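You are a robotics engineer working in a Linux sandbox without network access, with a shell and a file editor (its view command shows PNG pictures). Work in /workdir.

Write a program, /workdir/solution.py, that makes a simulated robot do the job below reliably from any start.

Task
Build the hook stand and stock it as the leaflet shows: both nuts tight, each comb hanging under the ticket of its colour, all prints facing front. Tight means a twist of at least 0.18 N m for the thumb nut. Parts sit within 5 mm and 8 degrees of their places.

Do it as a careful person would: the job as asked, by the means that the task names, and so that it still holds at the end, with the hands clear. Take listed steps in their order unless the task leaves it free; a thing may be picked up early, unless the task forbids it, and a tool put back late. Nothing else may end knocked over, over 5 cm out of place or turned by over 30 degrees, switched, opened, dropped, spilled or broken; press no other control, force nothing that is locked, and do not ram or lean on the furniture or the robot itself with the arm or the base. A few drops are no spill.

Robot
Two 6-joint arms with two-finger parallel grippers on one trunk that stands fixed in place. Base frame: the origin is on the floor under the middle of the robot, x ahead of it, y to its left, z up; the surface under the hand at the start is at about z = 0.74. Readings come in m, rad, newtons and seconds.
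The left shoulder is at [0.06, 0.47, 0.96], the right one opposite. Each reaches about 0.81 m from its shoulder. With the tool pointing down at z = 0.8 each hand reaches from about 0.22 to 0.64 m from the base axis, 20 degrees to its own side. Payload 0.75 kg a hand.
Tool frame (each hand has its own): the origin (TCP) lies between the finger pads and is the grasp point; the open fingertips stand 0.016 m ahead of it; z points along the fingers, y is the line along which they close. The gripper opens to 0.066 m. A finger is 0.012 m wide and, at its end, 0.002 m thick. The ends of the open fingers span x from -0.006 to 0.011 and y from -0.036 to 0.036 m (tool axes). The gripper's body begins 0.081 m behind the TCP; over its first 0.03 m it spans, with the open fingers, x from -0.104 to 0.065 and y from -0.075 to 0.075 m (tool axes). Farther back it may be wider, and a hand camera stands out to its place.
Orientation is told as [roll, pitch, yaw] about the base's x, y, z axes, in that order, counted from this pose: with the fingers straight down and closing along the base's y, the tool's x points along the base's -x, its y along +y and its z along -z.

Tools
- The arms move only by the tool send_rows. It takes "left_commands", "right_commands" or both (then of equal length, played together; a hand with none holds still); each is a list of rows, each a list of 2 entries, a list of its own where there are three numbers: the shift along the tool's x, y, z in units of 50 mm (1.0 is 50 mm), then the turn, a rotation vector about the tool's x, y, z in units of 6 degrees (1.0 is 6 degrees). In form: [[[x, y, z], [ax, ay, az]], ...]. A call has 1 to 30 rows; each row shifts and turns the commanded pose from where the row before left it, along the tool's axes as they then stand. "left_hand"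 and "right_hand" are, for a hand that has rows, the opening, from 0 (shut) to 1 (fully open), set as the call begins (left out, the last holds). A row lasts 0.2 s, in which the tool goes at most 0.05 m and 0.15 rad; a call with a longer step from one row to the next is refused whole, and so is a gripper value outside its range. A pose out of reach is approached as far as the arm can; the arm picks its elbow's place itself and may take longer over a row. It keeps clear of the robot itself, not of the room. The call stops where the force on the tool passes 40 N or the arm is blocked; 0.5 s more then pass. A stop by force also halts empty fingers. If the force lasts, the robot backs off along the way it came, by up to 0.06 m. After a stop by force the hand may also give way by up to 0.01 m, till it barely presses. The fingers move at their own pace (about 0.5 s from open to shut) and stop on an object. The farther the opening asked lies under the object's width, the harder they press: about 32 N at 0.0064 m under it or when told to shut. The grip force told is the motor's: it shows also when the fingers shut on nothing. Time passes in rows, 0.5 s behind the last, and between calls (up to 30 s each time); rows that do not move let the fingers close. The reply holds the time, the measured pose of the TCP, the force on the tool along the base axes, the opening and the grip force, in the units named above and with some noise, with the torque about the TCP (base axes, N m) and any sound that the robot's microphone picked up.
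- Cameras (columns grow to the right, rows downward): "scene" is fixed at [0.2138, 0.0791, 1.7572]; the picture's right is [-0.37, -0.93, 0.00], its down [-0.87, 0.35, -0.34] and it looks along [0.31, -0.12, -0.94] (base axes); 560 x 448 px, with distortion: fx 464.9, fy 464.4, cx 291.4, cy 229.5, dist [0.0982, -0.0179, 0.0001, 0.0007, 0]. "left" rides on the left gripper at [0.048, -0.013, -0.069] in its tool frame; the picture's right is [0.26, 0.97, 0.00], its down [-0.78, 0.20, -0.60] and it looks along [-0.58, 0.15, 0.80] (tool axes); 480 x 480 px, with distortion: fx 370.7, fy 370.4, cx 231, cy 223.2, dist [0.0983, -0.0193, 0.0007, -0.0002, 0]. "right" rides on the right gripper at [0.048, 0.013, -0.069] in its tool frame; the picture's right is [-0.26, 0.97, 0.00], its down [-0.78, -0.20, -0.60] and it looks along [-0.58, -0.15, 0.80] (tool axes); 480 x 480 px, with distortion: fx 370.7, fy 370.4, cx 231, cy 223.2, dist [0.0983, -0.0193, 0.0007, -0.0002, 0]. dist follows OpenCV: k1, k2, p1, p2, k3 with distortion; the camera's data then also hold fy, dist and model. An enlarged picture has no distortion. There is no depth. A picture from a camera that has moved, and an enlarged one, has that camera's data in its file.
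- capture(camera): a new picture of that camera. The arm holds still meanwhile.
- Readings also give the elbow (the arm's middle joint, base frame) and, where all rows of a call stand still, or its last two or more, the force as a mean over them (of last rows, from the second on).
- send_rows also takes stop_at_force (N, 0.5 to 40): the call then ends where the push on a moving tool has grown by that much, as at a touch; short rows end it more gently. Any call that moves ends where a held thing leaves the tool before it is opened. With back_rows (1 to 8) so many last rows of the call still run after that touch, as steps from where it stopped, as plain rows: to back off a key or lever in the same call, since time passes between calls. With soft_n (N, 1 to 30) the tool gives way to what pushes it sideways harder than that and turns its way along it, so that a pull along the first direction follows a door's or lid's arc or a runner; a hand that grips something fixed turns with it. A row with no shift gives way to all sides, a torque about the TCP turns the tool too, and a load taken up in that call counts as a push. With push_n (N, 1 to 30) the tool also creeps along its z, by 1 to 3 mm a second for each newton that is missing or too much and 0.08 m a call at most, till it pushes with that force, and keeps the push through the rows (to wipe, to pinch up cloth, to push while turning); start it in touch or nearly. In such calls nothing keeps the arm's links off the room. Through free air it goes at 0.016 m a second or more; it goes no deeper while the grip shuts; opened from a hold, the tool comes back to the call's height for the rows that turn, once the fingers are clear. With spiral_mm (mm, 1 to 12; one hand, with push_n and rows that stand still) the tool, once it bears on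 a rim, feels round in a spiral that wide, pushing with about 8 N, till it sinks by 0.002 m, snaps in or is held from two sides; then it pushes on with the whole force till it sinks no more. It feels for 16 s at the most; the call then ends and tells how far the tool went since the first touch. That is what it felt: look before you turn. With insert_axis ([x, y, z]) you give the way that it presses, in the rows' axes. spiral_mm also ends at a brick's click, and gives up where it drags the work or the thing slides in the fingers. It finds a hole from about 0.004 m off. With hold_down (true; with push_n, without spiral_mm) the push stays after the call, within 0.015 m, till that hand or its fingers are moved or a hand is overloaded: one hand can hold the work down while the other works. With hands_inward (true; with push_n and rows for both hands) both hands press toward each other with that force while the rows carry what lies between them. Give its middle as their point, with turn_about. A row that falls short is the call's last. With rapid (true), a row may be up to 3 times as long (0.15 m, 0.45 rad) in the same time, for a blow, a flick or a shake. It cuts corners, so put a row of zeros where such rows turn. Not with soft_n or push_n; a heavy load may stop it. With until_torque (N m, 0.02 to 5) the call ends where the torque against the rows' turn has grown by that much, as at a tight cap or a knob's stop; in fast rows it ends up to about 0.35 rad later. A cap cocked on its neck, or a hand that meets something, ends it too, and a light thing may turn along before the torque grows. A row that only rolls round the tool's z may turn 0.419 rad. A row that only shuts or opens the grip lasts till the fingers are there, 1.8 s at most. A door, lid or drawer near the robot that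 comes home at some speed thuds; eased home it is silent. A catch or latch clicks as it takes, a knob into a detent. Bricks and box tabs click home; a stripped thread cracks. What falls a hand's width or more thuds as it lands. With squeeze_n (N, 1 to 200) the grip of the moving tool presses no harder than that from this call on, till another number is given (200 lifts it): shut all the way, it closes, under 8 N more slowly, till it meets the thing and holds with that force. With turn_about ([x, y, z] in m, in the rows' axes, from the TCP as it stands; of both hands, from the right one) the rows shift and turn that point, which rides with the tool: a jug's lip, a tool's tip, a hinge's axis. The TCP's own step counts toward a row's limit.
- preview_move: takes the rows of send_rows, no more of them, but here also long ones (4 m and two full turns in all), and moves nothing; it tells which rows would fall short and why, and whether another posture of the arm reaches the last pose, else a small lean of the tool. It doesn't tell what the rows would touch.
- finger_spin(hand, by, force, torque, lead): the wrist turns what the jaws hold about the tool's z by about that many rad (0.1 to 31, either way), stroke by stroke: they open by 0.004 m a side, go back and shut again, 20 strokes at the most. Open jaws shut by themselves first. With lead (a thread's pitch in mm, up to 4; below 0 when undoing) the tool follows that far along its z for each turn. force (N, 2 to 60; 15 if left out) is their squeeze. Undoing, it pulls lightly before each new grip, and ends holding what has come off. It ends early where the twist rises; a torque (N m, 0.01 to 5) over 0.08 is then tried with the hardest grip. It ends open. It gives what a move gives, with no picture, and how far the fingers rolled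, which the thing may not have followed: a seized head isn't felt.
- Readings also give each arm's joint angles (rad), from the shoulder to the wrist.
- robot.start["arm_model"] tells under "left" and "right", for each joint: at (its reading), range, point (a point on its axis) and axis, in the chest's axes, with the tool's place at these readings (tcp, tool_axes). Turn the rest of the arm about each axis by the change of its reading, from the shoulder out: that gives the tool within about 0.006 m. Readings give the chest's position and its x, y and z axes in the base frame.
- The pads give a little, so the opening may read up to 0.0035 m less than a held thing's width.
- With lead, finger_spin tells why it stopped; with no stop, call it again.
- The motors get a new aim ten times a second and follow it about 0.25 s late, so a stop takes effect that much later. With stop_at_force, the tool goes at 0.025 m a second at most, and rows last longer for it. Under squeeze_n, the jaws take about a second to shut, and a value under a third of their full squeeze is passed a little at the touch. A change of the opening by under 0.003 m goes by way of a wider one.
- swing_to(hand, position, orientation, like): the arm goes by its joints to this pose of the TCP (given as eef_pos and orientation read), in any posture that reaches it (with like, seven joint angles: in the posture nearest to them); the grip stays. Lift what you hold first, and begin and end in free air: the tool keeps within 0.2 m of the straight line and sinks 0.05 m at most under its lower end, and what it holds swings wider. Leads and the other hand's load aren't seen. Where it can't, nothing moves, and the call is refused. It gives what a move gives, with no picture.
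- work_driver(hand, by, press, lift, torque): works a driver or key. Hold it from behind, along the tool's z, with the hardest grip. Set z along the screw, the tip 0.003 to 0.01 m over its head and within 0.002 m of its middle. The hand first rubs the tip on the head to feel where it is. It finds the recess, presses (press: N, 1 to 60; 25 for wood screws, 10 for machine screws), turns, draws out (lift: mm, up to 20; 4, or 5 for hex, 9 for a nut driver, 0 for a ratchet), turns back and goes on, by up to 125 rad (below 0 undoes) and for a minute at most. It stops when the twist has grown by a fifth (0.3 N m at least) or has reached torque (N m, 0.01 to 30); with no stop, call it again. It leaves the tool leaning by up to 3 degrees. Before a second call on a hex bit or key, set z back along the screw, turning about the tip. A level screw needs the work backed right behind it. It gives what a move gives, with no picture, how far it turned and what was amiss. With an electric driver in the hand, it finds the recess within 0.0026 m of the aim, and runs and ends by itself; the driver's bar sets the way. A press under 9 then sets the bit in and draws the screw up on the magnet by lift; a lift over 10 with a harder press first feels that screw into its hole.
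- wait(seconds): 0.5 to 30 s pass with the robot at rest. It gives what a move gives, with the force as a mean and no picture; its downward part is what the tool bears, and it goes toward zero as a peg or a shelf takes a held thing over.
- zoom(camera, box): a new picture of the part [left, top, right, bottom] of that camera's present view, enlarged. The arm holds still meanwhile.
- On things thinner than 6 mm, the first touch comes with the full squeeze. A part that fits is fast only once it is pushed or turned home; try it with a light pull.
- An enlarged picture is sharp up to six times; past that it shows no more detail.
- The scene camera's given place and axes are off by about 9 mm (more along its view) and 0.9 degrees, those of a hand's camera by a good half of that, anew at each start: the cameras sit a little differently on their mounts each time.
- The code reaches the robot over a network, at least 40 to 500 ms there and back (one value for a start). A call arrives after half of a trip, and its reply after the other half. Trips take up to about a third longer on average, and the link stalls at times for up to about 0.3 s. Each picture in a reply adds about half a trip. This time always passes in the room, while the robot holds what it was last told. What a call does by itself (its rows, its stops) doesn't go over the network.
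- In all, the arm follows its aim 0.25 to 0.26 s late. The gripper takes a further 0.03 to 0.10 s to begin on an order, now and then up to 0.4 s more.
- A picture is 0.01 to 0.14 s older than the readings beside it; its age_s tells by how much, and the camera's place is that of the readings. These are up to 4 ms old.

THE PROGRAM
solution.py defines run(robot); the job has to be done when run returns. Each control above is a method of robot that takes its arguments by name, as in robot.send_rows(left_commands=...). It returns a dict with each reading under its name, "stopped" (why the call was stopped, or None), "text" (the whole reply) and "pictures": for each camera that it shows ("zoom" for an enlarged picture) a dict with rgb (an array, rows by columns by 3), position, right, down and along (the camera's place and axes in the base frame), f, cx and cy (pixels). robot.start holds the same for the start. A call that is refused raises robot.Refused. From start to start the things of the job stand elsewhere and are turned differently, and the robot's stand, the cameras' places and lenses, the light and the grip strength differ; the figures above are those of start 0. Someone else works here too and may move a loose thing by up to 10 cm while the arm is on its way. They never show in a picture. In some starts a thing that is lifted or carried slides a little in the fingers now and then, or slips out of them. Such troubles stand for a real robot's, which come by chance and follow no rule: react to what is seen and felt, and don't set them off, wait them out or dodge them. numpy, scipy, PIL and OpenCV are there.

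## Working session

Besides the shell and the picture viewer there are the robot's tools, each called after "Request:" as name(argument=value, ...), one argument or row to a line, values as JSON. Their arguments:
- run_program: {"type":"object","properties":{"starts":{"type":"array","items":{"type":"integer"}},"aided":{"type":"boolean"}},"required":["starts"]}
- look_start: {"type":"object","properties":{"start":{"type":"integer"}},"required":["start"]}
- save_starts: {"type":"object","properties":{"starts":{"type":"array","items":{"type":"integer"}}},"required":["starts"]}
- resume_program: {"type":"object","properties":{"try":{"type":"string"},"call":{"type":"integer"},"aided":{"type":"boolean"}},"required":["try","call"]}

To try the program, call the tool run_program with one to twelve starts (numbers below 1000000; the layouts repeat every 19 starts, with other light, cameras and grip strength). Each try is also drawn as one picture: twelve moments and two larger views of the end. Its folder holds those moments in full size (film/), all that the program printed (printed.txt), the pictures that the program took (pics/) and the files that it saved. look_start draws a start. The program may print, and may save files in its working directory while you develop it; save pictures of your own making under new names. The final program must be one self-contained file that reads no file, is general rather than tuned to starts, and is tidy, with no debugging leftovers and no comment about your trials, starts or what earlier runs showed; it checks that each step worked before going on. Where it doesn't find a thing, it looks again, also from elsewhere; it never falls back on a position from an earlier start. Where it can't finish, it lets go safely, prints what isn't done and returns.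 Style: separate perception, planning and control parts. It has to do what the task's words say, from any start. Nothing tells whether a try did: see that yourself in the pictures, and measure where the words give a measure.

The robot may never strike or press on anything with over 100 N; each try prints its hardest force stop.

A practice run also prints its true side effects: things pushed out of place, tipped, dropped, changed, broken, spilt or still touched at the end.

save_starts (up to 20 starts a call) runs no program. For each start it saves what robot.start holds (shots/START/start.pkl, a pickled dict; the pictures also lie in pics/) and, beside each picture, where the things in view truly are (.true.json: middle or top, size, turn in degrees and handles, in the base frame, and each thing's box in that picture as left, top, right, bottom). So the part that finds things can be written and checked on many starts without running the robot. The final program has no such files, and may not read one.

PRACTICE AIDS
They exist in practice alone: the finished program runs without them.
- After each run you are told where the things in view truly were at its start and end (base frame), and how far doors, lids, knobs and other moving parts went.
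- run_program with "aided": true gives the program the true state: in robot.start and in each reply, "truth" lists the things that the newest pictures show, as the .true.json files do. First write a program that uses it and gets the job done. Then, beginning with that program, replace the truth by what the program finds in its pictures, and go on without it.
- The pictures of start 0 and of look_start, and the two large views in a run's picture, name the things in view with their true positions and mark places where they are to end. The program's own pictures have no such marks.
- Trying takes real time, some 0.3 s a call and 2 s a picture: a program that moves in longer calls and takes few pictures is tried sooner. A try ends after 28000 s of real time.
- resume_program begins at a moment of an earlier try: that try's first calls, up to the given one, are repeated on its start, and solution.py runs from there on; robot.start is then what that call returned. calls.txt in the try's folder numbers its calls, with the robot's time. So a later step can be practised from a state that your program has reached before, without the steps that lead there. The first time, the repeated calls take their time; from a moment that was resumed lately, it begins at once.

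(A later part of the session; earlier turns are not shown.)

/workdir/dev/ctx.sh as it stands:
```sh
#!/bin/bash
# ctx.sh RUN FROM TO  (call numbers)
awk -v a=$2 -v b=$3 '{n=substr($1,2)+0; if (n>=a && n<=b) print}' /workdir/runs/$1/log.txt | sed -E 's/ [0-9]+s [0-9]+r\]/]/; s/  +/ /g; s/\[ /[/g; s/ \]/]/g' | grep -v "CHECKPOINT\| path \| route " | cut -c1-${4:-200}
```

```bash
cd /workdir && cat src/f_arm.py
```

```text
# ======================================================================================
# Control: the arms
# ======================================================================================

class Links:
    """Kinematics of an arm with waist, shoulder, elbow and a wrist whose three axes meet."""

    def __init__(self, model, chest):
        self.used = [i for i, (low, high) in enumerate(model["range"]) if high > low]
        points, axes, angles = (np.array(model[key])[self.used] for key in ("point", "axis", "at"))
        self.signs = np.where([True, False, False, True, False, True], np.sign(axes[0, 2]), 1.0)
        self.limits = np.array(model["range"])[self.used]
        self.shoulder = points[1] + chest
        upper = points[2] - points[1]
        self.upper, self.fore = np.linalg.norm(upper), np.linalg.norm(points[4] - points[2])
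        self.hand = np.linalg.norm(model["tcp"] - points[4])
        self.crook = np.arctan2(upper @ about_z(angles[0] * self.signs[0])[:, 0], upper[2]) - angles[1]

    def chain(self, joints):
        """Poses of the upper arm, the forearm and the tool."""
        waist = about_z(joints[0])
        upper, fore = waist @ about_y(joints[1] + self.crook), waist @ about_y(joints[1] + joints[2])
        tool = fore @ about_z(joints[3]) @ about_y(joints[4]) @ about_z(joints[5])
        elbow = self.shoulder + upper[:, 2] * self.upper
        tcp = elbow + fore[:, 2] * self.fore + tool[:, 2] * self.hand
        return pose(self.shoulder, upper), pose(elbow, fore), pose(tcp, tool)

    def tool(self, joints):
        return self.chain(joints)[2]

    def jacobian(self, joints):
        upper, fore, tool = self.chain(joints)
        axes = np.array([UP, upper[:3, 1], fore[:3, 1], fore[:3, 2], fore[:3, :3] @ about_z(joints[3])[:, 1], tool[:3, 2]])
        levers = [tool[:3, 3] - self.shoulder] * 2 + [tool[:3, 3] - fore[:3, 3]] + [tool[:3, 2] * self.hand] * 3
        return np.hstack([cross(axes, np.array(levers)), axes]).T

    def joints_for(self, T):
        """The postures with the elbow up and the wrist bent down; the arm is straight if a pose is too far."""
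        x, y, z = np.moveaxis(T[..., :3, 3] - T[..., :3, 2] * self.hand - self.shoulder, -1, 0)
        cosine = (x * x + y * y + z * z - self.upper ** 2 - self.fore ** 2) / (2 * self.upper * self.fore)
        waist, bend = np.arctan2(y, x), np.arccos(np.clip(cosine, -1, 1))
        lean = (np.arctan2(np.hypot(x, y), z)
                - np.arctan2(self.fore * np.sin(bend), self.upper + self.fore * np.cos(bend)))
        cw, sw, cp, sp = (f(angle)[..., None] for angle in (waist, lean + bend) for f in (np.cos, np.sin))
        outward, sideways = cw * T[..., 0, :3] + sw * T[..., 1, :3], cw * T[..., 1, :3] - sw * T[..., 0, :3]
        across, along = cp * outward - sp * T[..., 2, :3], sp * outward + cp * T[..., 2, :3]
        return np.stack([waist, lean - self.crook, bend + self.crook, np.arctan2(sideways[..., 2], across[..., 2]),
                         np.arccos(np.clip(along[..., 2], -1, 1)), np.arctan2(along[..., 1], -along[..., 0])], -1)

    def strain(self, joints):
        """0 for an easy posture, 1 where the arm is as stretched or a joint as far turned as may be used."""
        margins = np.minimum(joints - self.limits[:, 0], self.limits[:, 1] - joints).min(-1)
        return np.max([(1.0 - joints[..., 2] + self.crook) / 0.6, (0.6 - joints[..., 4]) / 0.35,
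                       (0.4 - margins) / 0.3, (np.abs(joints[..., 3]) - 1.3) / 0.8, 0 * margins], 0)

    def slack(self, joints):
        """How far each joint's command must run ahead before it turns; the shoulder's grows with its load."""
        reach = self.upper * np.sin(joints[1] + self.crook) + self.fore * np.sin(joints[1] + joints[2])
        return np.array([2.6, 5.8 + 31 * abs(reach), 8.0, 3.0, 4.3, 3.3]) * 1e-3


class Calibration:
    """Where the tool truly is for a reading: joint offsets, sag and the arm's place, learnt from pictures."""
    NOISE = doubt(0.8, 0.15).sizes

    def __init__(self, links):
        self.links = links
        self.values = np.zeros(19)
        root = doubt((12, 12, 3), (0.3, 0.3, 0.7)).sizes
        self.covariance = np.diag(np.concatenate([[0.025] * 6, [0.02] * 4, root, [0.4 * DEG] * 3]) ** 2)
        self.last, self.rest = np.full(6, 9.0), np.zeros(6)

    def loads(self, joints):
        """What the offsets and the weight of the outer arm add to each joint, for each of their values."""
        drop = self.links.jacobian(joints)[2]
        return np.hstack([np.eye(6), np.diag(-drop / [1, 0.5, 0.3, 0.2, 0.2, 1])[:, 1:5]])

    def offsets(self, joints):
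        nearness = np.exp(-np.sum((joints - self.last) ** 2) / 0.3)
        return self.loads(joints) @ self.values[:10] + self.rest * nearness

    def mounts(self):
        shoulder = pose(self.links.shoulder)
        return twisted(shoulder, self.values[10:16]) @ inv(shoulder), pose(rotation=rot(self.values[16:]))

    def chain(self, joints):
        (root, tip), (upper, fore, tool) = self.mounts(), self.links.chain(joints + self.offsets(joints))
        return root @ upper, root @ fore, root @ tool @ tip

    def tool(self, joints):
        return self.chain(joints)[2]

    def true_joints(self, T):
        root, tip = self.mounts()
        return self.links.joints_for(inv(root) @ T @ inv(tip))

    def joints_for(self, T):
        """What the joints read when the tool is truly at this pose."""
        joints = true = self.true_joints(T)
        for _ in range(2):
            joints = true - self.offsets(joints)
        return joints

    def effects(self, joints):
        T, root = self.tool(joints), np.eye(6)
        root[:3, 3:] = cross(np.eye(3), T[:3, 3] - self.links.shoulder).T
        return np.hstack([self.links.jacobian(joints) @ self.loads(joints), root, np.eye(6)[:, 3:] @ T[:3, :3]])

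    def uncertainty(self, joints):
        """The doubt of the tool's place at a posture."""
        effects = np.kron(np.eye(2), self.tool(joints)[:3, :3].T) @ self.effects(joints)
        return Doubt(np.sqrt(np.diag(effects @ self.covariance @ effects.T) + 2 * self.NOISE ** 2), np.eye(4))

    def learn(self, joints, seen, trusted):
        """Takes in the tool's place as seen; only a well seen place in a new posture teaches the whole model."""
        self.rest = np.zeros(6)
        if trusted and np.abs(joints - self.last).max() > 0.08:
            effects = self.effects(joints)
            gain = self.covariance @ effects.T @ np.linalg.inv(
                effects @ self.covariance @ effects.T + np.diag(self.NOISE ** 2))
            self.values += gain @ twist_between(self.tool(joints), seen)
            self.covariance -= gain @ effects @ self.covariance
        self.last = joints.copy()
        self.rest = wrap(self.true_joints(seen) - joints - self.offsets(joints))


class Arm:
    """One arm with its gripper and camera. Its frames tell where they truly are.

    The joints stop short of their command by their friction. So the command carries a lead in the sense in which
    each joint is to turn, and the lag that the last moves have shown. While its fingers are at a part, opening is
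    how far they may open there; dock is the place that a held part is going into or out of.
    """
    FULL_WIDTH = 0.066
    STILL = [[0.0, 0.0, 0.0], [0.0, 0.0, 0.0]]

    def __init__(self, robot, side):
        self.robot, self.side, self.sign = robot, side, 1 if side == "left" else -1
        self.links = Links(robot.start["arm_model"][side], np.array(robot.start["chest position"]))
        self.calibration = Calibration(self.links)
        self.hand = Frame(f"{side} hand", np.eye(4), None, SHAPES[f"{side} hand"])
        self.fingers = [Frame(name, np.eye(4), self.hand, SHAPES[name]) for name in ("first finger", "second finger")]
        self.limbs = [Frame(name, np.eye(4), None, SHAPES[name]) for name in ("upper arm", "forearm")]
        self.joints = self.width = self.reply = self.held = self.dock = self.opening = None
        self.command = self.sense = self.lag = self.lag_variance = None
        self.read(robot.start)
        self.forget_command()
        self.told_mount = inv(self.links.tool(self.joints)) @ camera_pose(robot.start["pictures"][side])
        self.camera = Frame(f"{side} camera", self.told_mount, self.hand)

    @property
    def body(self):
        return self.limbs + [self.hand] + self.fingers

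    @property
    def lead(self):
        return self.sense * self.links.slack(self.joints)

    def strain(self, T):
        return self.links.strain(self.calibration.true_joints(T))

    @contextlib.contextmanager
    def imagined(self, T):
        """Lets the arm's frames stand for a while as if the open hand were at this pose."""
        real = self.joints, self.width
        self.joints, self.width = self.calibration.joints_for(T), self.FULL_WIDTH
        self.place_frames()
        try:
            yield
        finally:
            self.joints, self.width = real
            self.place_frames()

    def read(self, reply):
        """Takes the joint angles from a reply, made finer by the tool's pose that it tells."""
        roll, pitch, yaw = reply[f"{self.side}_orientation"]
        told = pose(reply[f"{self.side}_eef_pos"], about_z(yaw) @ about_y(pitch) @ rot([roll, 0, 0]) @ about_y(np.pi))
        self.width, self.reply = reply[f"{self.side}_width"], reply
        self.match(np.array(reply[f"{self.side}_joint angles"])[self.links.used] * self.links.signs, told, 8.0)

    def read_picture(self, picture):
        """Joints creep while they wait; a picture tells where they have got to."""
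        self.match(self.joints, camera_pose(picture) @ inv(self.told_mount), 2.0)

    def match(self, joints, told, weight):
        weights = np.repeat([weight, 1.0], 3)
        jacobian = self.links.jacobian(joints) * weights[:, None]
        error = twist_between(self.links.tool(joints), told) * weights
        self.joints = joints + np.linalg.solve(jacobian.T @ jacobian + 0.003 * weight * np.eye(6), jacobian.T @ error)
        self.place_frames()

    def place_frames(self):
        self.limbs[0].local, self.limbs[1].local, self.hand.local = self.calibration.chain(self.joints)
        for finger, sign in zip(self.fingers, (1, -1)):
            finger.local = pose((0, sign * self.width / 2, 0))

    def rows_to(self, aim, pace=1.0):
        """Rows that take the motors' command straight to these joint angles."""
        poses = [self.links.tool(joints) for joints in np.linspace(self.command, aim, 9)]
        shift, turn = np.max([gap_between(a, b) for a, b in zip(poses, poses[1:])], 0) * 8
        count = int(max(shift / 0.044, turn / 0.135) / pace) + 1
        poses = [self.links.tool(joints) for joints in np.linspace(self.command, aim, count + 1)]
        self.command = np.array(aim)
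        steps = [inv(a) @ b for a, b in zip(poses, poses[1:])]
        return [[(step[:3, 3] / 0.05).tolist(), (rotvec(step[:3, :3]) / (6 * DEG)).tolist()] for step in steps]

    def send(self, rows, width=None, **options):
        if width is not None:
            options[f"{self.side}_hand"] = float(np.clip(width / self.FULL_WIDTH, 0, 1))
        for first in range(0, len(rows), 30):
            self.read(self.robot.send_rows(**{f"{self.side}_commands": rows[first:first + 30]}, **options))
            if self.reply["stopped"]:
                self.forget_command()
                raise Trouble(f"the {self.side} arm was stopped: {self.reply['stopped']}")

    def forget_command(self):
        self.command, self.sense, self.lag, self.lag_variance = self.joints.copy(), np.zeros(6), np.zeros(6), 1e-4

    def learn_lag(self, turned):
        """A joint that has turned shows its lag, give or take its stickiness; one that has not only bounds it."""
        behind, slack, way = self.command - self.joints, self.links.slack(self.joints), np.linalg.norm(turned)
        sense = np.where(np.abs(self.sense) == 1, self.sense, np.sign(turned))
        shown = np.where(np.abs(turned) > 1.5e-3, behind - sense * slack, np.clip(self.lag, behind - slack, behind + slack))
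        variance = self.lag_variance + 0.0006 ** 2 + (0.02 * way) ** 2
        gain = variance / (variance + 0.0025 ** 2 + (0.015 * way) ** 2)
        self.lag, self.lag_variance = self.lag + gain * (shown - self.lag), (1 - gain) * variance

    def set_width(self, width, **options):
        self.send([self.STILL], width, **options)
        self.lag_variance += 0.002 ** 2

    def shut(self, squeeze=200):
        self.set_width(0.0, squeeze_n=squeeze)

    def roll(self, goal, step=0.41, **options):
        """Turns the last joint alone to this angle; tells whether a rise in the torque ended that early."""
        angle = goal - self.command[5]
        count = int(abs(angle) / step) + 1
        rows = [[[0.0, 0.0, 0.0], [0.0, 0.0, angle / count / (6 * DEG)]]] * count
        self.command[5], self.sense[5] = goal, np.sign(angle)
        try:
            self.send(rows, **options)
        except Trouble:
            if "torque" not in self.reply["stopped"]:
                raise
        return bool(self.reply["stopped"])

    def lead_for(self, joints, change):
        """The lead for a change that ends at this posture; a joint that is to stand still is given less of it."""
        self.sense = np.where(np.abs(change) > 1e-3, np.sign(change), self.sense / 2)
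        return self.sense * self.links.slack(joints)

    def follow(self, path, pace=1.0, width=None):
        """Goes through these postures; joints that turn back first take up their slack."""
        rows, start, last, lead = [], self.joints, self.joints, self.lead
        for joints in path:
            before, lead = lead, self.lead_for(joints, joints - last)
            if np.abs(lead - before).max() > 0.01 and np.abs(joints - last).max() > 0.01:
                rows += self.rows_to(last + self.lag + self.sense * self.links.slack(last))
            self.lag = self.lag * np.exp(-np.sum((joints - last) ** 2))
            rows += self.rows_to(joints + self.lag + lead, pace)
            last = joints
        self.send(rows + [self.STILL] * (len(rows) > 4), width)
        self.learn_lag(self.joints - start)

    def line(self, *poses):
        """Postures along straight lines from the hand's place through these poses."""
        path, last = [], self.hand.world
        for T in poses:
            twist = twist_between(last, T)
            count = int(max(np.linalg.norm(twist[:3]) / 0.02, np.linalg.norm(twist[3:]) / 0.1)) + 1
            path += [self.calibration.joints_for(twisted(last, twist * k / count)) for k in range(1, count + 1)]
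            last = T
        path = np.array(path)
        if self.links.strain(path).max() > 1.5 or np.abs(np.diff([self.joints, *path], axis=0)).max() > 0.8:
            raise Trouble(f"the {self.side} arm cannot go straight there")
        return path

    def step_to(self, T, point=PINCH, lean=0.5 * DEG):
        """A short move that puts a point of the hand right and leaves a slight lean as it is; gives the miss."""
        now, aim = self.hand.world, apply(T, point)
        turn = twist_between(now, T)[3:]
        rotation = rot(turn * (np.linalg.norm(turn) > lean)) @ now[:3, :3]
        self.follow(self.line(pose(aim - rotation @ point, rotation)), 0.5)
        return aim - apply(self.hand.world, point)

    def creep(self, poses, point=PINCH, lean=0.5 * DEG):
        """Steps through these poses, and gives up if the hand is held back."""
        lag, shortfalls = self.lag, 0
        for T in poses:
            way = unit(apply(T, point) - apply(self.hand.world, point))
            miss = self.step_to(T, point, lean)
            shortfalls = shortfalls + 1 if miss @ way > 5 * MM else 0
            if shortfalls > 1 or np.linalg.norm(miss) > 15 * MM:
                self.ease(lag)
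                raise Trouble(f"something is in the way of the {self.side} hand")

    def ease(self, lag):
        """Takes back the push that has built up since the command had this lag."""
        self.lag, self.sense = lag, self.sense / 2
        self.send(self.rows_to(self.joints + self.lead + lag))


def steer(aims):
    """Sends each arm's command toward its pose in one call; what the arms fall short by is left as a pull."""
    rows = {}
    for arm, T in aims.items():
        joints = arm.calibration.joints_for(T)
        lead = arm.lead_for(joints, joints - (arm.command - arm.lead - arm.lag))
        rows[arm] = arm.rows_to(joints + lead + arm.lag, 0.15)
    count = max(map(len, rows.values()))
    reply = arm.robot.send_rows(**{f"{arm.side}_commands": own + [arm.STILL] * (count - len(own))
                                   for arm, own in rows.items()})
    for arm in aims:
        arm.read(reply)
        if reply["stopped"]:
            arm.forget_command()
    return not reply["stopped"]
```

```bash
cd /workdir && sed -n 255,305p src/e_plan.py; cat src/d_eyes.py
```

```text
        for x, y, yaw, lie in itertools.product(along, across, yaws, lies):
            T = world.table.world @ at(x, y, 0, yaw) @ lie
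            corners = apply(T, part.shape.bounds)
            middle = corners.mean(0)
            corners += unit(corners - middle) * 10 * MM
            grounds = [world.ground(corner) for corner in corners]
            kit = apply(inv(world.table.world), corners) / MM
            if np.ptp(grounds) < MM and kit[:, 0].min() > TABLE_FRONT and kit[:, 1].min() > TABLE_END:
                T = shifted(T, UP * (grounds[0] - TABLE_HEIGHT))
                blocks = Blocks([(part.shape, shifted(T, UP * 21 * MM), 14)])
                if all(blocks.clearance(others, MM) > 0 for others in [obstacles, *self.reserved]):
                    found.append(world.spot(T))
        return found

    def stow(self, part, stand, onward, gone=()):
        """The move to a spot that is not reserved, or None. When its turn comes, the part can be taken up there;
        with onward, it can go straight to its place on this stand."""
        world, obstacles = self.world, self.obstacles(part, *gone)
        built = [done for done in stand.parts if world.STEPS.index(done.kind) < world.STEPS.index(part.kind)]
        source, later = self.source(part, obstacles), self.obstacles(part, world.base, *gone, also=built)
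        spots = self.spots(part, obstacles) if source else []
        further_left = sum(other.world[1, 3] > part.world[1, 3] for other in world.of_kind(part.kind))
        goals = [stand.targets(part.kind)[further_left]] if onward else spots
        return self.journey(part, source, spots, goals, obstacles, later) if spots else None

    def clearing(self, way):
        """The next move that puts a loose part out of the base's way, if any; the long bar has first choice of a spot."""
        world = self.world
        swept, stand = Blocks([(world.base.shape, T, 10) for T in way]), world.finished(way[-1])
        loose = [part for part in world.known() if part is not world.base and not part.place.depth]
        bars, small = ([part for part in loose if (part.kind == "bar") == long] for long in (True, False))

        def in_the_way(part):
            return any(Blocks.of([part]).clearance(zone, MM) <= 0 for zone in self.reserved)

        self.reserved = [swept]
        foreseen = [self.stow(bar, stand, True, small) or self.stow(bar, stand, False, small)
                    for bar in filter(in_the_way, bars)]
        kept, stuck = [Blocks([(move.part.shape, move.place.pose(), 20)]) for move in foreseen if move], []
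        for onward, part in itertools.product((True, False), small + bars):
            self.reserved = [swept] + kept * (part in small)
            if in_the_way(part):
                if move := self.stow(part, stand, onward):
                    return move
                stuck.append(part)
        self.reserved = [swept]
        for part in filter(in_the_way, stuck):
            raise Trouble(f"the {part.name} cannot be put out of the base's way")
        self.reserved = []
        return None



# ======================================================================================
# Perception: keeping the world up to date with the robot's cameras
# ======================================================================================

class Eyes:
    """Takes pictures and measures from them where the kit, its parts and the hands are."""
    SEEN, SURE, CERTAIN, FIELD = 0.4, 0.55, 0.7, 0.13

    def __init__(self, robot, world, arms):
        self.robot, self.world, self.arms = robot, world, arms
        pictures = robot.start["pictures"]
        self.scene_camera = Frame("scene camera", camera_pose(pictures["scene"]))
        self.lenses = {arm: View(pictures[arm.side], arm.camera) for arm in arms}
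        self.lenses[None] = View(pictures["scene"], self.scene_camera)

    def scenery(self):
        return self.world.things() + [frame for arm in self.arms for frame in arm.body]

    def take(self, arm, reply):
        picture = next(iter(reply["pictures"].values()))
        if arm:
            arm.read_picture(picture)
        return View(picture, self.lenses[arm].camera)

    def capture(self, arm=None):
        """A whole picture of a hand's camera, or of the scene camera."""
        return self.take(arm, self.robot.capture(camera=arm.side if arm else "scene"))

    def box(self, arm, point, field):
        """The part of a camera's picture that shows a field of this width round a point."""
        lens = self.lenses[arm]
        depth = max(apply(inv(lens.camera.world), point)[2], 0.02)
        half = np.clip(field / depth * lens.focal[0] / lens.size[1], 1 / 6, 1) * lens.size / 2
        middle = np.clip(lens.project(point), half, lens.size - half)
        return np.concatenate([middle - half, middle + half])

    def zooms(self, arm, points, field):
        """Enlarged pictures that together show those of the points which the camera can see."""
        views = []
        for point in points:
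            if self.lenses[arm].shows(point) and not any(view.shows(point, 60) for view in views):
                box = np.round(self.box(arm, point, field)).astype(int).tolist()
                views.append(self.take(arm, self.robot.zoom(camera=arm.side if arm else "scene", box=box)))
        return views

    def foreseen(self, arm, points):
        """Views, without pictures, like those that enlarging these points would give."""
        lens, views = self.lenses[arm], []
        for point in points:
            if lens.shows(point) and not any(view.shows(point, 60) for view in views):
                box, view = self.box(arm, point, self.FIELD), copy.copy(lens)
                times = lens.size[0] / (box[2] - box[0])
                view.focal, view.centre = lens.focal * times, (lens.centre - box[:2]) * times
                view.field = lens.flats(box.reshape(2, 2))
                views.append(view)
        return views

    def doubt_of(self, part, scale=1.0):
        """How far a part may be from where it was last known: in the fingers, in a place, or lying loose."""
        spin = np.array([0, 0, 15 * (part.kind == "nut")])
        if part.place is None:
            turn = spin + (1.2, 2.0 * scale, 1.2)
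            return doubt(np.multiply((1.5, 0.5, 1.5), scale), turn, inv(part.local) @ pose(PINCH))
        if part.place.depth:
            sway = np.array([0.8, 0.8, 0]) * (part.kind == "bar")
            return doubt((sway + 0.7) * scale, spin + 1.5 * scale, pose(part.tips.mean(0)))
        level = inv(part.world) @ pose(apply(part.world, part.shape.balance))
        shift = 2.5 * scale
        turn = spin[2] or shift * MM / part.shape.radius / DEG
        if tilt_of(part.world) < 3 * DEG:
            return doubt((shift, shift, 0.2), (0.1, 0.1, turn), level)
        return doubt((shift, shift, 2.5), (5, 5, 1.5 * turn), level)

    def measure(self, views, focus=(), scale=1.0):
        """Fits the hands that took these views and the parts in focus to all that stands firm."""
        world = self.world
        arms = [arm for arm in self.arms if any(view.camera is arm.camera for view in views)]
        firm = [part for part in world.known() if part.place and (part.place.depth or part is world.base)]
        firm = [part for part in firm if any(Fit.in_sight(view, part) for view in views)]
        loose = [part for part in focus if part not in firm or scale > 1]
        free = {part: self.doubt_of(part, 0.4 if part is world.base else 1.0) for part in firm}
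        free.update({arm.hand: arm.calibration.uncertainty(arm.joints) for arm in arms})
        free.update({part: self.doubt_of(part, scale) for part in loose})
        if not free:
            raise Trouble("nothing known is in sight")
        order = [world.base] * (world.base in firm and world.base not in loose) + [arm.hand for arm in arms]
        order += [part for part in focus[::-1] if part in free and part not in order]
        before = {frame: frame.local for frame in free}
        fit = fit_in_turn(views, world.mats + list(dict.fromkeys(firm + loose)), self.scenery(), free, order)
        fit.seen = {part: fit.support(part) for part in {*focus, *firm}}
        for arm in arms:
            self.learn(arm, fit, [view for view in views if view.camera is arm.camera])
        for part in fit.seen:
            if not (part in focus or part is world.base) or not self.convinces(part, fit.seen[part]):
                part.local = before[part]
            world.settle(part)
        return fit

    def convinces(self, part, support):
        """A part that is felt between the fingers need not be seen as well as others."""
        return support >= (self.SEEN if part.place else 0.25)

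    def learn(self, arm, fit, views):
        support = max(fit.support(view=view) for view in views)
        if support > 0.3:
            sure = fit.spread(arm.hand, self.world.table, np.zeros(3)) < Calibration.NOISE * 1.5
            arm.calibration.learn(arm.joints, arm.hand.world, support > 0.45 and sure.all())
        arm.place_frames()

    def sight(self, views, part, carrier=None, or_at=None):
        """Measures a part, and what is to carry it; tells whether the part was seen.

        If it does not quite fit where it should be, it is sought more widely, and round another pose as well.
        """
        starts = [part.local] + ([] if or_at is None else [inv(part.parent.world) @ or_at])
        fit = self.measure(views, [part] + [carrier] * (carrier is not None))
        stand = [other for other in fit.seen if other is not part and self.world.base in other.chain()]
        for group, least in ((stand, 0.3), ([carrier] * (carrier is not None), 0.2)):
            counts = [fit.count(other) for other in group]
            if sum(counts) > 100 and np.average([fit.seen[other] for other in group], weights=counts) < least:
                raise Missing(self.world.base if group is stand else carrier)
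        best, local = fit.seen[part], part.local
        for part.local in starts:
            if best < self.SURE and (support := self.measure(views, [part], 3.5).seen[part]) > best + 0.06:
                best, local = support, part.local
        part.local = local
        return self.convinces(part, best)

    def follow_base(self, least):
        """Looks for the base, with all that it carries, round its last place; tells whether it was seen so well."""
        world, base, last = self.world, self.world.base, self.world.base.world
        views = self.zooms(None, [last[:3, 3]], 0.56)
        if self.search(views, base, last) > least:
            return True
        world.lay(base, last)
        return False

    @staticmethod
    def find_mount(arm, views):
        """Finds the camera's place on the hand from the open fingers; tells how well the worse one fits.

        The fingers alone are dark in all views, so they stand out in the brightest mix of these.
        """
        mix, free, results = copy.copy(views[0]), {arm.camera: doubt(3.3, 0.4)}, []
        mix.image = np.max([view.image for view in views], 0)
        for shift in itertools.product((-7, 0, 7), (-7, 0, 7), range(-14, 15, 7)):
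            arm.camera.local = shifted(arm.told_mount, np.multiply(shift, MM))
            fit = Fit([mix], arm.fingers, arm.fingers, free).solve()
            results.append((min(map(fit.support, arm.fingers)), arm.camera.local[:3, 3]))
        arm.camera.local = pose(max(results, key=lambda result: result[0])[1], arm.told_mount[:3, :3])
        return min(map(Fit(views, arm.fingers, arm.fingers, free).solve().support, arm.fingers))

    def calibrate(self, arm, looks):
        """Finds the camera's place on the hand, then the arm's errors from each look; tells whether all that fits."""
        if self.find_mount(arm, [view for view, _ in looks]) < self.SEEN:
            return False
        now, supports = arm.joints, []
        for view, arm.joints in looks:
            arm.place_frames()
            supports.append(self.measure([view]).support(view=view))
        arm.joints = now
        arm.place_frames()
        return np.median(supports) > 0.45

    def kit_guesses(self, view):
        """The likeliest poses of the kit, by the look of its two grey mats on the wooden table."""
        def warmth(colours):
            return np.float32(tones(colours).imag + 0.35 * np.log(colours.mean(-1) + 12))

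        def grid(xs, ys):
            return np.stack(np.meshgrid(np.arange(*xs, 5 * MM), np.arange(*ys, 5 * MM), 0.0), -1)[:, :, 0]

        table, found = self.world.table, []
        ground, around = grid((0, 1.1), (-0.9, 0.9)) + UP * TABLE_HEIGHT, grid((-0.17, 0.27), (-0.5, 0.5))
        seen = warmth(view.sample(view.project(ground)))
        for yaw in range(-12, 13, 3):
            table.local = pose((0.42, 0, TABLE_HEIGHT), about_z(yaw * DEG))
            x, y, _ = np.moveaxis(around @ about_z(yaw * DEG) / MM, -1, 0)
            near = np.min([np.max([MAT_X[0] - x, x - MAT_X[1], low - y, y - high], 0) for low, high in MATS_Y], 0) < 35
            rays = apply(inv(view.camera.world), around[near] + table.local[:3, 3])
            expected = warmth(Caster(view.camera.world, self.world.things()).cast(rays[:, :2] / rays[:, 2:])[1])
            pattern = np.zeros(near.shape, np.float32)
            pattern[near] = expected - expected.mean()
            scores = cv2.matchTemplate(seen, pattern, cv2.TM_CCORR)
            for row, column in np.argwhere(scores == cv2.dilate(scores, np.ones((9, 9)))):
                found.append((scores[row, column], pose(ground[row, column] - around[0, 0], about_z(yaw * DEG))))
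        return distinct(found, 5, 0.03, 5 * DEG)

    def find_kit(self):
        """Finds the mats with what stands on them, and sets the scene camera right by them."""
        view, world, camera = self.capture(), self.world, self.scene_camera.local
        for kind in KINDS:
            for part, place in zip(world.of_kind(kind), world.holders(kind)):
                world.put(part, place)
        subjects, results = world.things()[1:], []
        free = {world.table: doubt((8, 8, 0.01), (0.01, 0.01, 1.5)), self.scene_camera: doubt((6, 6, 9), 0.7)}
        for world.table.local in self.kit_guesses(view):
            fit = Fit([view], subjects, self.scenery(), free).solve()
            results.append((fit.support(), fit.state()))
            self.scene_camera.local = camera
        support, state = max(results, key=lambda result: result[0])
        if support < self.SEEN:
            raise Trouble("the kit's mats were not found")
        fit.restore(state)
        views = self.overview()
        Fit(views, subjects, self.scenery(), {self.scene_camera: doubt(4, 0.3)}).solve()
        return views

    def overview(self):
        """Enlarged pictures of the whole work place."""
        spots = apply(self.world.table.world, np.array([(40, 330, 20), (40, -10, 0), (30, -340, 20)]) * MM)
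        return [view for spot in spots for view in self.zooms(None, [spot], 0.52)]

    def colour_shares(self, views, part, colours):
        """For each colour, how many pixels of the part's place show it, and how many pixels that place has."""
        pixels = []
        for view in views:
            rows, columns = np.nonzero(cv2.erode(silhouette(view, [(part.shape, part.world)]), np.ones((3, 3))))
            spots = np.column_stack([columns, rows])[::1 + len(rows) // 300]
            if len(spots):
                (own, paint), (scene, _) = (Caster(view.camera.world, things).cast(view.flats(spots))
                                            for things in ([part], self.scenery()))
                spots = spots[(own < 8) & (own < scene + MM) & (likeness(paint, part.shape.colour) > 0)]
                pixels.append(view.image[spots[:, 1], spots[:, 0]] * colour_gain(view, self.scenery()))
        pixels = np.vstack([np.zeros((0, 3)), *pixels])
        return np.array([(likeness(pixels, colour) > 0).sum() for colour in colours]), len(pixels)

    def colours_place(self, views, part):
        """Whether a part's colour fills its place in a holder, though shade may hide its edges."""
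        (count,), total = self.colour_shares(views, part, [part.shape.colour])
        return bool(part.place.depth and part.colour) and count > 0.5 * total > 10

    def check_holders(self, views):
        """Sorts out which colour stands in which holder, and which holders are empty."""
        world = self.world
        for kind in ("comb", "ticket"):
            parts = world.of_kind(kind)
            places = [part.place for part in parts]
            counts = [self.colour_shares(views, part, COLOURS.values()) for part in parts]
            shares = np.array([count / (total + 10) for count, total in counts])
            order = max(itertools.permutations(range(len(parts))), key=lambda row: shares[row, range(len(row))].sum())
            for part, index in zip(parts, order):
                world.put(part, places[index])
        for part in world.known():
            if self.absent(views, part):
                world.lose(part)

    def absent(self, views, part):
        """Whether these views should show a part at its place and do not."""
        fit = Fit(views, [part], self.scenery(), {part: self.doubt_of(part)}).solve()
        absent = fit.count() > 10 and fit.support() < self.SEEN
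        if absent or part.place.depth:
            fit.restore(fit.priors)
        return absent

    def close_up(self, part):
        """Enlarged pictures of the scene camera that show a part."""
        return self.zooms(None, [apply(part.world, part.shape.middle)], max(3.5 * part.shape.radius, self.FIELD))

    def search(self, views, part, like=None):
        """Looks for a part wherever it may sit or lie in these views, or only turned like a given pose.

        Tells how well the best find fits them.
        """
        world, found = self.world, [(0.0, None, None)]
        world.lose(part)
        maps = [self.evidence(view, part) for view in views]

        def candidates():
            yield [place.rest or place for place in world.vacancies(part.kind)]
            for lies in [part.lies[:1]] if part is world.base else [part.lies[:1], part.lies[1:]]:
                poses = [T for view, evidence in zip(views, maps)
                         for T in sightings(view, evidence, part.shape, lies, world.ground)]
                poses = poses if like is None else [T for T in [like, *poses] if gap_between(like, T)[1] < 90 * DEG]
                yield [world.spot(T) for T in poses]

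        for places in candidates():
            for place in places:
                world.put(part, place)
                if all((earlier.misfit(part) > np.array([5 * MM, 9 * DEG])).any() for _, earlier, _ in found[1:]):
                    found.append((self.likelihood(views, part), place, part.world))
            world.lose(part)
            if part.kind != "hook" and max(entry[0] for entry in found) > self.CERTAIN:
                break
        score, place, T = max(found, key=lambda entry: entry[0])
        if score:
            world.put(part, place if place.depth else world.spot(T), T)
        return score

    def likelihood(self, views, part):
        """Fits a part to the views near its place; tells from 0 to 1 how well its edges and its colour show there."""
        fit = Fit(views, [part], self.scenery(), {part: self.doubt_of(part, 2.0)}).solve()
        if fit.support() < self.SEEN:
            return 0.0
        (count,), total = self.colour_shares(views, part, [part.shape.colour])
        return fit.support() * min(1, fit.count() / 30) * min(1, 0.5 + count / total) if count > 0.2 * total else 0.0

    def locate(self, views, part):
        """Searches these views of the scene camera; for a small part, enlargements of what could be that part."""
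        if part.shape.radius < 0.1:
            self.world.lose(part)
            found = [[view.on_level(blob, TABLE_HEIGHT + 10 * MM)
                      for blob in blobs(view, self.evidence(view, part), part.shape)] for view in views]
            spots = [spot for group in itertools.zip_longest(*found) for spot in group if spot is not None]
            views = self.zooms(None, spots[:5], max(3.5 * part.shape.radius, self.FIELD))
        return self.search(views, part)

    def evidence(self, view, part):
        """Where the picture has the part's colour on the table without a known thing to account for it."""
        world = self.world
        evidence = likeness(view.image * colour_gain(view, self.scenery()), part.shape.colour)
        known = [thing for thing in self.scenery() if thing is not world.table and thing not in world.mats]
        alike = [thing for thing in known if likeness(thing.shape.colour, part.shape.colour) > 0]
        hidden = silhouette(view, [(thing.shape, thing.world) for thing in known]) > 0
        evidence[hidden] = np.maximum(evidence[hidden], -0.15)
        evidence[cv2.dilate(silhouette(view, [(thing.shape, thing.world) for thing in alike]), np.ones((5, 5))) > 0] = -0.3
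        pixels = np.stack(np.meshgrid(*map(np.arange, view.size)), -1)
        x, y, _ = np.moveaxis(apply(inv(world.table.world), view.on_level(pixels, TABLE_HEIGHT + 10 * MM)) / MM, -1, 0)
        evidence[(x < TABLE_FRONT - 10) | (x > 265) | (y < TABLE_END - 5) | (y > 530)] = -0.3
        return np.float32(evidence)
```

```bash
cd /workdir && dev/ctx.sh 045_start137 1180 1304 200 | head -150; cat dev/look.py
```

```text
[1180] width 0.0 -> 3.0 force 33.1
[1183] lookout [-45.2 -255.9 156.4] 1.6s
[1190] look136 x1.0 327_zoom:0.46/290 328_zoom:0.57/673 329_zoom:0.50/411 330_right:0.55/676 331_left:0.53/384 | sign:0.64/351 base:0.50/1041 | left hand [-0.8 0.6 0.5 0. -0.1 0.2]; right hand [-0.5 0
[1190] watch: s 30.5 off [0.5 1.5 -0.3 0.3 1.5 0.4] turn 0.6 spread [2.6 12. 7.6 4.4 1.6 1.3]
[1191] step err [0.2 0.9 -0.5] 0.4d lag [-0. -13.8 19.8 -1.2 -19.3 3.] F [-4.9 12.7 -0.1] s 25.8 off [-0.3 0.9 0.2 0.1 0.9 -0.1]
[1192] step err [-0.2 -0.4 1.3] 0.4d lag [2.3 -11.7 17.1 -7. -17.4 4.2] F [-3.2 7.6 3.1] s 20.8 off [0.8 -0.3 0.2 0.1 -0.3 -0.]
[1193] step err [0.3 0.3 0.6] 0.4d lag [2.1 -11.4 17.3 -7.1 -18.3 4.2] F [-4.8 9.5 1.3] s 15.3 off [0.8 0.3 0.5 0.2 0.3 0.1]
[1194] step err [0.1 0.6 -1.5] 0.5d lag [2. -11.9 16.5 -7.5 -17.2 4.2] F [-4. 9.9 3.1] s 10.5 off [0.5 0.6 0.2 -0.1 0.6 -0.3]
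[1195] step err [0.5 0.1 -1.3] 0.4d lag [2. -12.6 16.5 -7.5 -15.9 6.1] F [-3.3 8.1 2.6] s 8.5 off [0.6 0.2 0.3 0.4 0.2 -0.1]
[1199] look137 x1.0 332_zoom:0.48/313 333_zoom:0.51/526 334_zoom:0.50/362 335_left:0.53/380 | sign:0.65/303 base:0.50/834 | left hand [-2.2 1.7 0.9 0.1 -0.3 0.2]; right hand [-1.4 -1.7 0.9 -0.1 0.2 0.
[1199] watch: s 7.8 off [-1.4 4.8 0.9 -0.9 4.9 -1.] turn 1.2 spread [3.1 7.7 8.5 3.5 1.8 1.3]
[1200] step err [0.1 1.6 -0.7] 0.5d lag [1.8 -13.3 17. -7.4 -17.8 6.9] F [-5.3 12.2 2.2] s 6.0 off [-0.2 1.6 0.4 0.4 1.6 -0.4]
[1201] step err [-1. 1.1 -1.5] 0.1d lag [2.4 -12.7 14.1 -8.9 -15.6 9.2] F [5.6 -12.1 -5.5] s 19.5 off [-1.5 1.1 -0.8 -1.4 1.1 -0.7]
[1202] step err [-0.3 1.4 -1.] 0.2d lag [2.3 -11.9 11.5 -10.6 -13.6 9.5] F [-6.2 12.5 1.4] s 14.3 off [-0.5 1.4 -0.4 -0.7 1.4 -0.3]
[1203] step err [0.3 1.8 -0.7] 0.2d lag [1.9 -11.5 10.1 -10.6 -12.6 9.9] F [-4.2 10.1 3.3] s 11.3 off [0.3 1.8 0. 0.4 1.8 -0.1]
[1204] step err [0.4 1.7 0.5] 0.2d lag [1.4 -10.3 8.3 -10.6 -11.9 9.7] F [-2.3 7.3 2.7] s 10.5 off [0.4 1.7 -0. 0.5 1.7 -0.2]
[1205] step err [-0.4 1.9 -0.9] 0.2d lag [1.1 -9.9 6.8 -10.6 -11.5 9.4] F [-4.8 11.9 2.1] s 8.5 off [-0.4 1.9 0.3 -0.3 1.9 -0.1]
[1206] step err [0.4 0.5 -0.1] 0.1d lag [1.1 -9.4 5.9 -10.6 -10.6 9.4] F [-5. 12.3 2.2] s 7.5 off [0.4 0.5 0. 0.5 0.5 -0.2]
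[1207] step err [0.2 0.3 -0.8] 0.5d lag [1.1 -10.5 8.2 -10.5 -12.1 8.8] F [-4.4 11.2 2.8] s 3.8 off [0.2 0.4 0.4 0.3 0.4 -0.6]
[1208] step err [0.2 -0.5 1.9] 0.2d lag [1.1 -9.9 8.4 -11.1 -12.7 9.7] F [0.1 0.5 6.9] s 2.5 off [0.4 -0.1 0.5 0.7 -0.1 -0.3]
[1209] step err [0.2 -0.3 2.9] 0.1d lag [1.1 -8.7 8.7 -10.7 -13.7 9.3] F [-1.5 3.5 9.1] s 2.5 off [0.5 -0.5 0.2 1. -0.5 -0.3]
[1210] step err [0.2 -0.9 4.4] 0.5d lag [1.1 -6.8 8.7 -11.1 -14.4 10.7] F [0.2 -1.4 10.3] s 1.0 off [0.6 -1.6 -0.2 1.6 -1.6 0.]
[1211] step err [-0.2 -0.3 2.4] 0.4d lag [1.1 -5.8 9.1 -10.3 -15.5 11.5] F [-3.3 2. 10.1] s 0.3 off [-0.1 -1.9 -0.3 1.7 -1.9 0.3]
[1213] width 22.0 -> 21.8 force 0.0
[1214] step err [-1.2 -0.8 0.7] 0.3d lag [1.5 -6.7 10.2 -7.1 -15.8 6.6] F [2.6 -4.8 1.5] 
[1215] step err [-0.6 -0. -3.7] 0.6d lag [0.5 -11. 12.9 -1.4 -15.7 1.7] F [1.1 -3.2 3.6] 
[1216] step err [-0.7 0.3 -2.3] 0.3d lag [0.4 -12.8 12.6 0.4 -14.4 0.6] F [6.4 -13.4 -4.4] 
[1217] step err [-1.8 -0.7 -1.2] 0.3d lag [2.6 -13.4 11. -2.4 -12.8 3.2] F [4.4 -14. -5.] 
[1218] width 22.0 -> 21.9 force 0.1
[1222] look138 x1.0 336_zoom:0.39/341 337_left:0.62/486 338_zoom:0.54/516 | sign:0.82/202 | left hand [2.7 -2. -2.3 0. 0.2 -0.]; right hand [0.7 -1.7 2.3 -0.2 0.2 -0.3]; sign [1.2 0.1 0. -4.3 6.4 1.];
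[1223] width 22.0 -> 21.8 force 0.0
[1224] step err [0.3 -0.4 0.7] 0.3d lag [2.2 -14.4 12.6 -5.8 -13. 3.6] F [-4.2 13.5 0.9] 
[1225] step err [-0.1 1.6 -0.1] 0.4d lag [1.6 -12.7 9.4 -5.6 -13. 7.5] F [0.5 -3.8 4.2] 
[1226] step err [1. -0.8 1.5] 0.5d lag [1.2 -12. 10.4 -6.3 -12.8 7.8] F [-4.1 8.1 2.9] 
[1227] step err [-0.2 1.6 -1.1] 0.5d lag [1.4 -12.8 10.2 -7.1 -14.8 7.5] F [-0.9 -0.5 4.] 
[1228] step err [0.3 -0.7 -0.3] 0.1d lag [1.4 -13.7 11.7 -6.8 -14.8 6.6] F [1.6 -2.7 3.2] 
[1229] step err [-0.8 -0.6 -0.8] 0.5d lag [0.9 -14.6 13.2 -2.1 -14.8 3.8] F [2. -3.4 4.2] 
[1230] step err [-1.6 -1.4 -0.5] 0.5d lag [2.2 -15.2 13.9 -1.2 -14.3 1.2] F [-1. 0. 4.7] 
[1231] width 22.0 -> 21.9 force 0.6
[1235] look139 x1.0 339_zoom:0.39/364 340_left:0.66/502 341_zoom:0.56/552 | sign:0.88/192 | left hand [0.3 -0. -0.3 -0. -0. -0.]; right hand [0.1 -0.6 0.1 -0. 0. 0.]; sign [0.2 0.4 0. 0.2 -0.1 0.1]; b
[1236] width 22.0 -> 21.8 force 0.0
[1237] step err [1.5 0.5 0.4] 0.3d lag [-0.3 -16.2 18.6 -4.1 -17.6 0.4] F [-4.2 9.8 2.1] 
[1238] step err [1. -0.5 0.5] 0.2d lag [-1.5 -15.5 18.3 -4.3 -14.9 0.9] F [-4.4 8.6 2.4] 
[1239] step err [-1.3 1.5 -1.] 0.4d lag [-0.3 -14.4 14.2 -6.8 -13.3 4.3] F [0.8 -2.5 4.5] 
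[1240] step err [-0.3 0.7 -0.] 0.3d lag [-0.4 -13.9 13.4 -6.2 -13.5 4.1] F [-4. 10.9 2.8] 
[1241] step err [-0.7 0.8 0.] 0.4d lag [-0.6 -13.8 14. -3.4 -15.7 1.2] F [0.7 -1.3 3.9] 
[1242] step err [-0.8 -0.9 -0.1] 0.2d lag [0.1 -14.6 15.9 -1.9 -17.2 -1.1] F [1.3 -2.6 3.5] 
[1243] step err [-2.9 -1.7 -0.4] 0.5d lag [2.2 -14.7 16.5 2. -16.8 -1.2] F [-0.7 -2.2 5.] 
[1244] width 22.0 -> 21.9 force 0.3
[1248] look140 x1.0 342_zoom:0.38/363 343_left:0.66/502 344_zoom:0.55/540 | sign:0.88/191 | left hand [-0.2 -0.2 0.2 -0. 0. 0.]; right hand [-0.2 -0.4 0.3 -0. 0. -0.]; sign [0. 0.3 0. -0. 0. 0.]; base
[1248] done; misfit [9.2 23.7] False
[1248] TROUBLE Trouble('no sign can be brought to its place') ['work:2894', 'stepping:3183', 'advance:2873', 'fill:2841']
[1249] search141 base 0.65 [382.3 15.5 739.2 0.1 0.1] 2.7s
[1264] look142 x1.0 349_left:0.60/690 350_zoom:0.53/543 351_right:0.56/663 352_zoom:0.58/687 353_zoom:0.54/321 | sign:0.69/273 | left hand [-0.1 0.2 -0.7 0. -0. 0.1]; right hand [0.1 1.6 -1.6 0.2 -0.3
[1268] TROUBLE Trouble('no sign can be brought to its place') ['work:2894', 'stepping:3183', 'advance:2873', 'fill:2841']
[1269] search143 base 0.85 [381.7 16.1 740. 0. 0.1] 2.1s
[1281] look144 x1.0 358_left:0.63/713 359_zoom:0.64/538 360_right:0.58/670 361_zoom:0.60/690 362_zoom:0.42/392 | sign:0.70/284 | left hand [-0.7 0.1 1. -0.2 0. -0.1]; right hand [-1.2 -1.6 0.8 -0.1 -0
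[1286] search145 base 0.84 [381.9 16. 739.8 0.1 0.3] 1.6s
[1300] look146 x1.0 364_left:0.64/1365 365_zoom:0.58/1372 366_zoom:0.60/1134 367_zoom:0.48/660 368_right:0.60/1398 369_zoom:0.48/1341 370_zoom:0.49/1462 371_zoom:0.47/942 372_zoom:0.44/1222 373_zoom:0
[1304] TROUBLE Trouble('no sign can be brought to its place') ['work:2894', 'stepping:3183', 'advance:2873', 'fill:2841']
"""python3 dev/look.py RUN N [N...]: redo measurement N and draw it"""
from base0 import *
globals().update({k:v for k,v in dev().items() if k[:2]!='__'})
def load_look(run,n):
    d=sorted(glob.glob(f'/workdir/runs/{run}*'))[0]
    job,views,focus,scale=undump(f'{d}/look{int(n):03d}.pkl'); DEV['job']=job
    return job,views,focus,scale
if __name__=='__main__':
    ims=[]
    for n in sys.argv[2:]:
        job,views,focus,scale=load_look(sys.argv[1],n)
        if scale is None:
            job.eyes.search(views,focus); fit=Fit(views,job.world.things()[1:],job.eyes.scenery(),{v.camera:doubt(1e-3,1e-3) for v in views}); fit.refine((1,))
        else: fit=job.eyes.measure(views,focus,scale)
        ims+=[draw(v,fit.edges) for v in views]
    sheet(ims,'pics/a.png',min(4,len(ims)) if len(ims)!=6 else 3)
```

```bash
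cd /workdir && rm -f pics/a.png && python3 dev/look.py 045_start137 136 137 138 && ls pics/a.png
```

```text
[0 0s 5r]  look1 x1.0 327_zoom:0.46/290 328_zoom:0.57/673 329_zoom:0.50/411 330_right:0.55/676 331_left:0.53/384 | sign:0.64/351 base:0.50/1041 | left hand [-0.79  0.57  0.52  0.03 -0.13  0.21]; right hand [-0.45  0.54 -0.73  0.25 -0.22  0.  ]; sign [ 0.3   0.5   4.11 -0.01 -0.95  0.05]; base [-0.63 -1.61 -0.1  -0.09  0.14  0.21] 5.1s
[0 0s 9r]  look2 x1.0 332_zoom:0.48/313 333_zoom:0.51/526 334_zoom:0.50/362 335_left:0.53/380 | sign:0.65/303 base:0.50/834 | left hand [-2.21  1.73  0.86  0.1  -0.34  0.16]; right hand [-1.39 -1.67  0.87 -0.06  0.18  0.18]; sign [ 2.89  0.22  2.29  0.19  0.81 -0.06]; base [ 0.29  0.04 -0.31  0.06  0.19  0.12] 3.4s
[0 0s 11r]  look3 x1.0 336_zoom:0.39/341 337_left:0.62/486 338_zoom:0.54/516 | sign:0.82/202 | left hand [ 2.72 -1.96 -2.27  0.02  0.21 -0.03]; right hand [ 0.69 -1.67  2.33 -0.19  0.22 -0.28]; sign [ 1.21  0.07  0.   -4.28  6.39  0.98]; base [ 0.09  0.14  0.    0.04 -0.03 -0.18] 2.6s
pics/a.png
```

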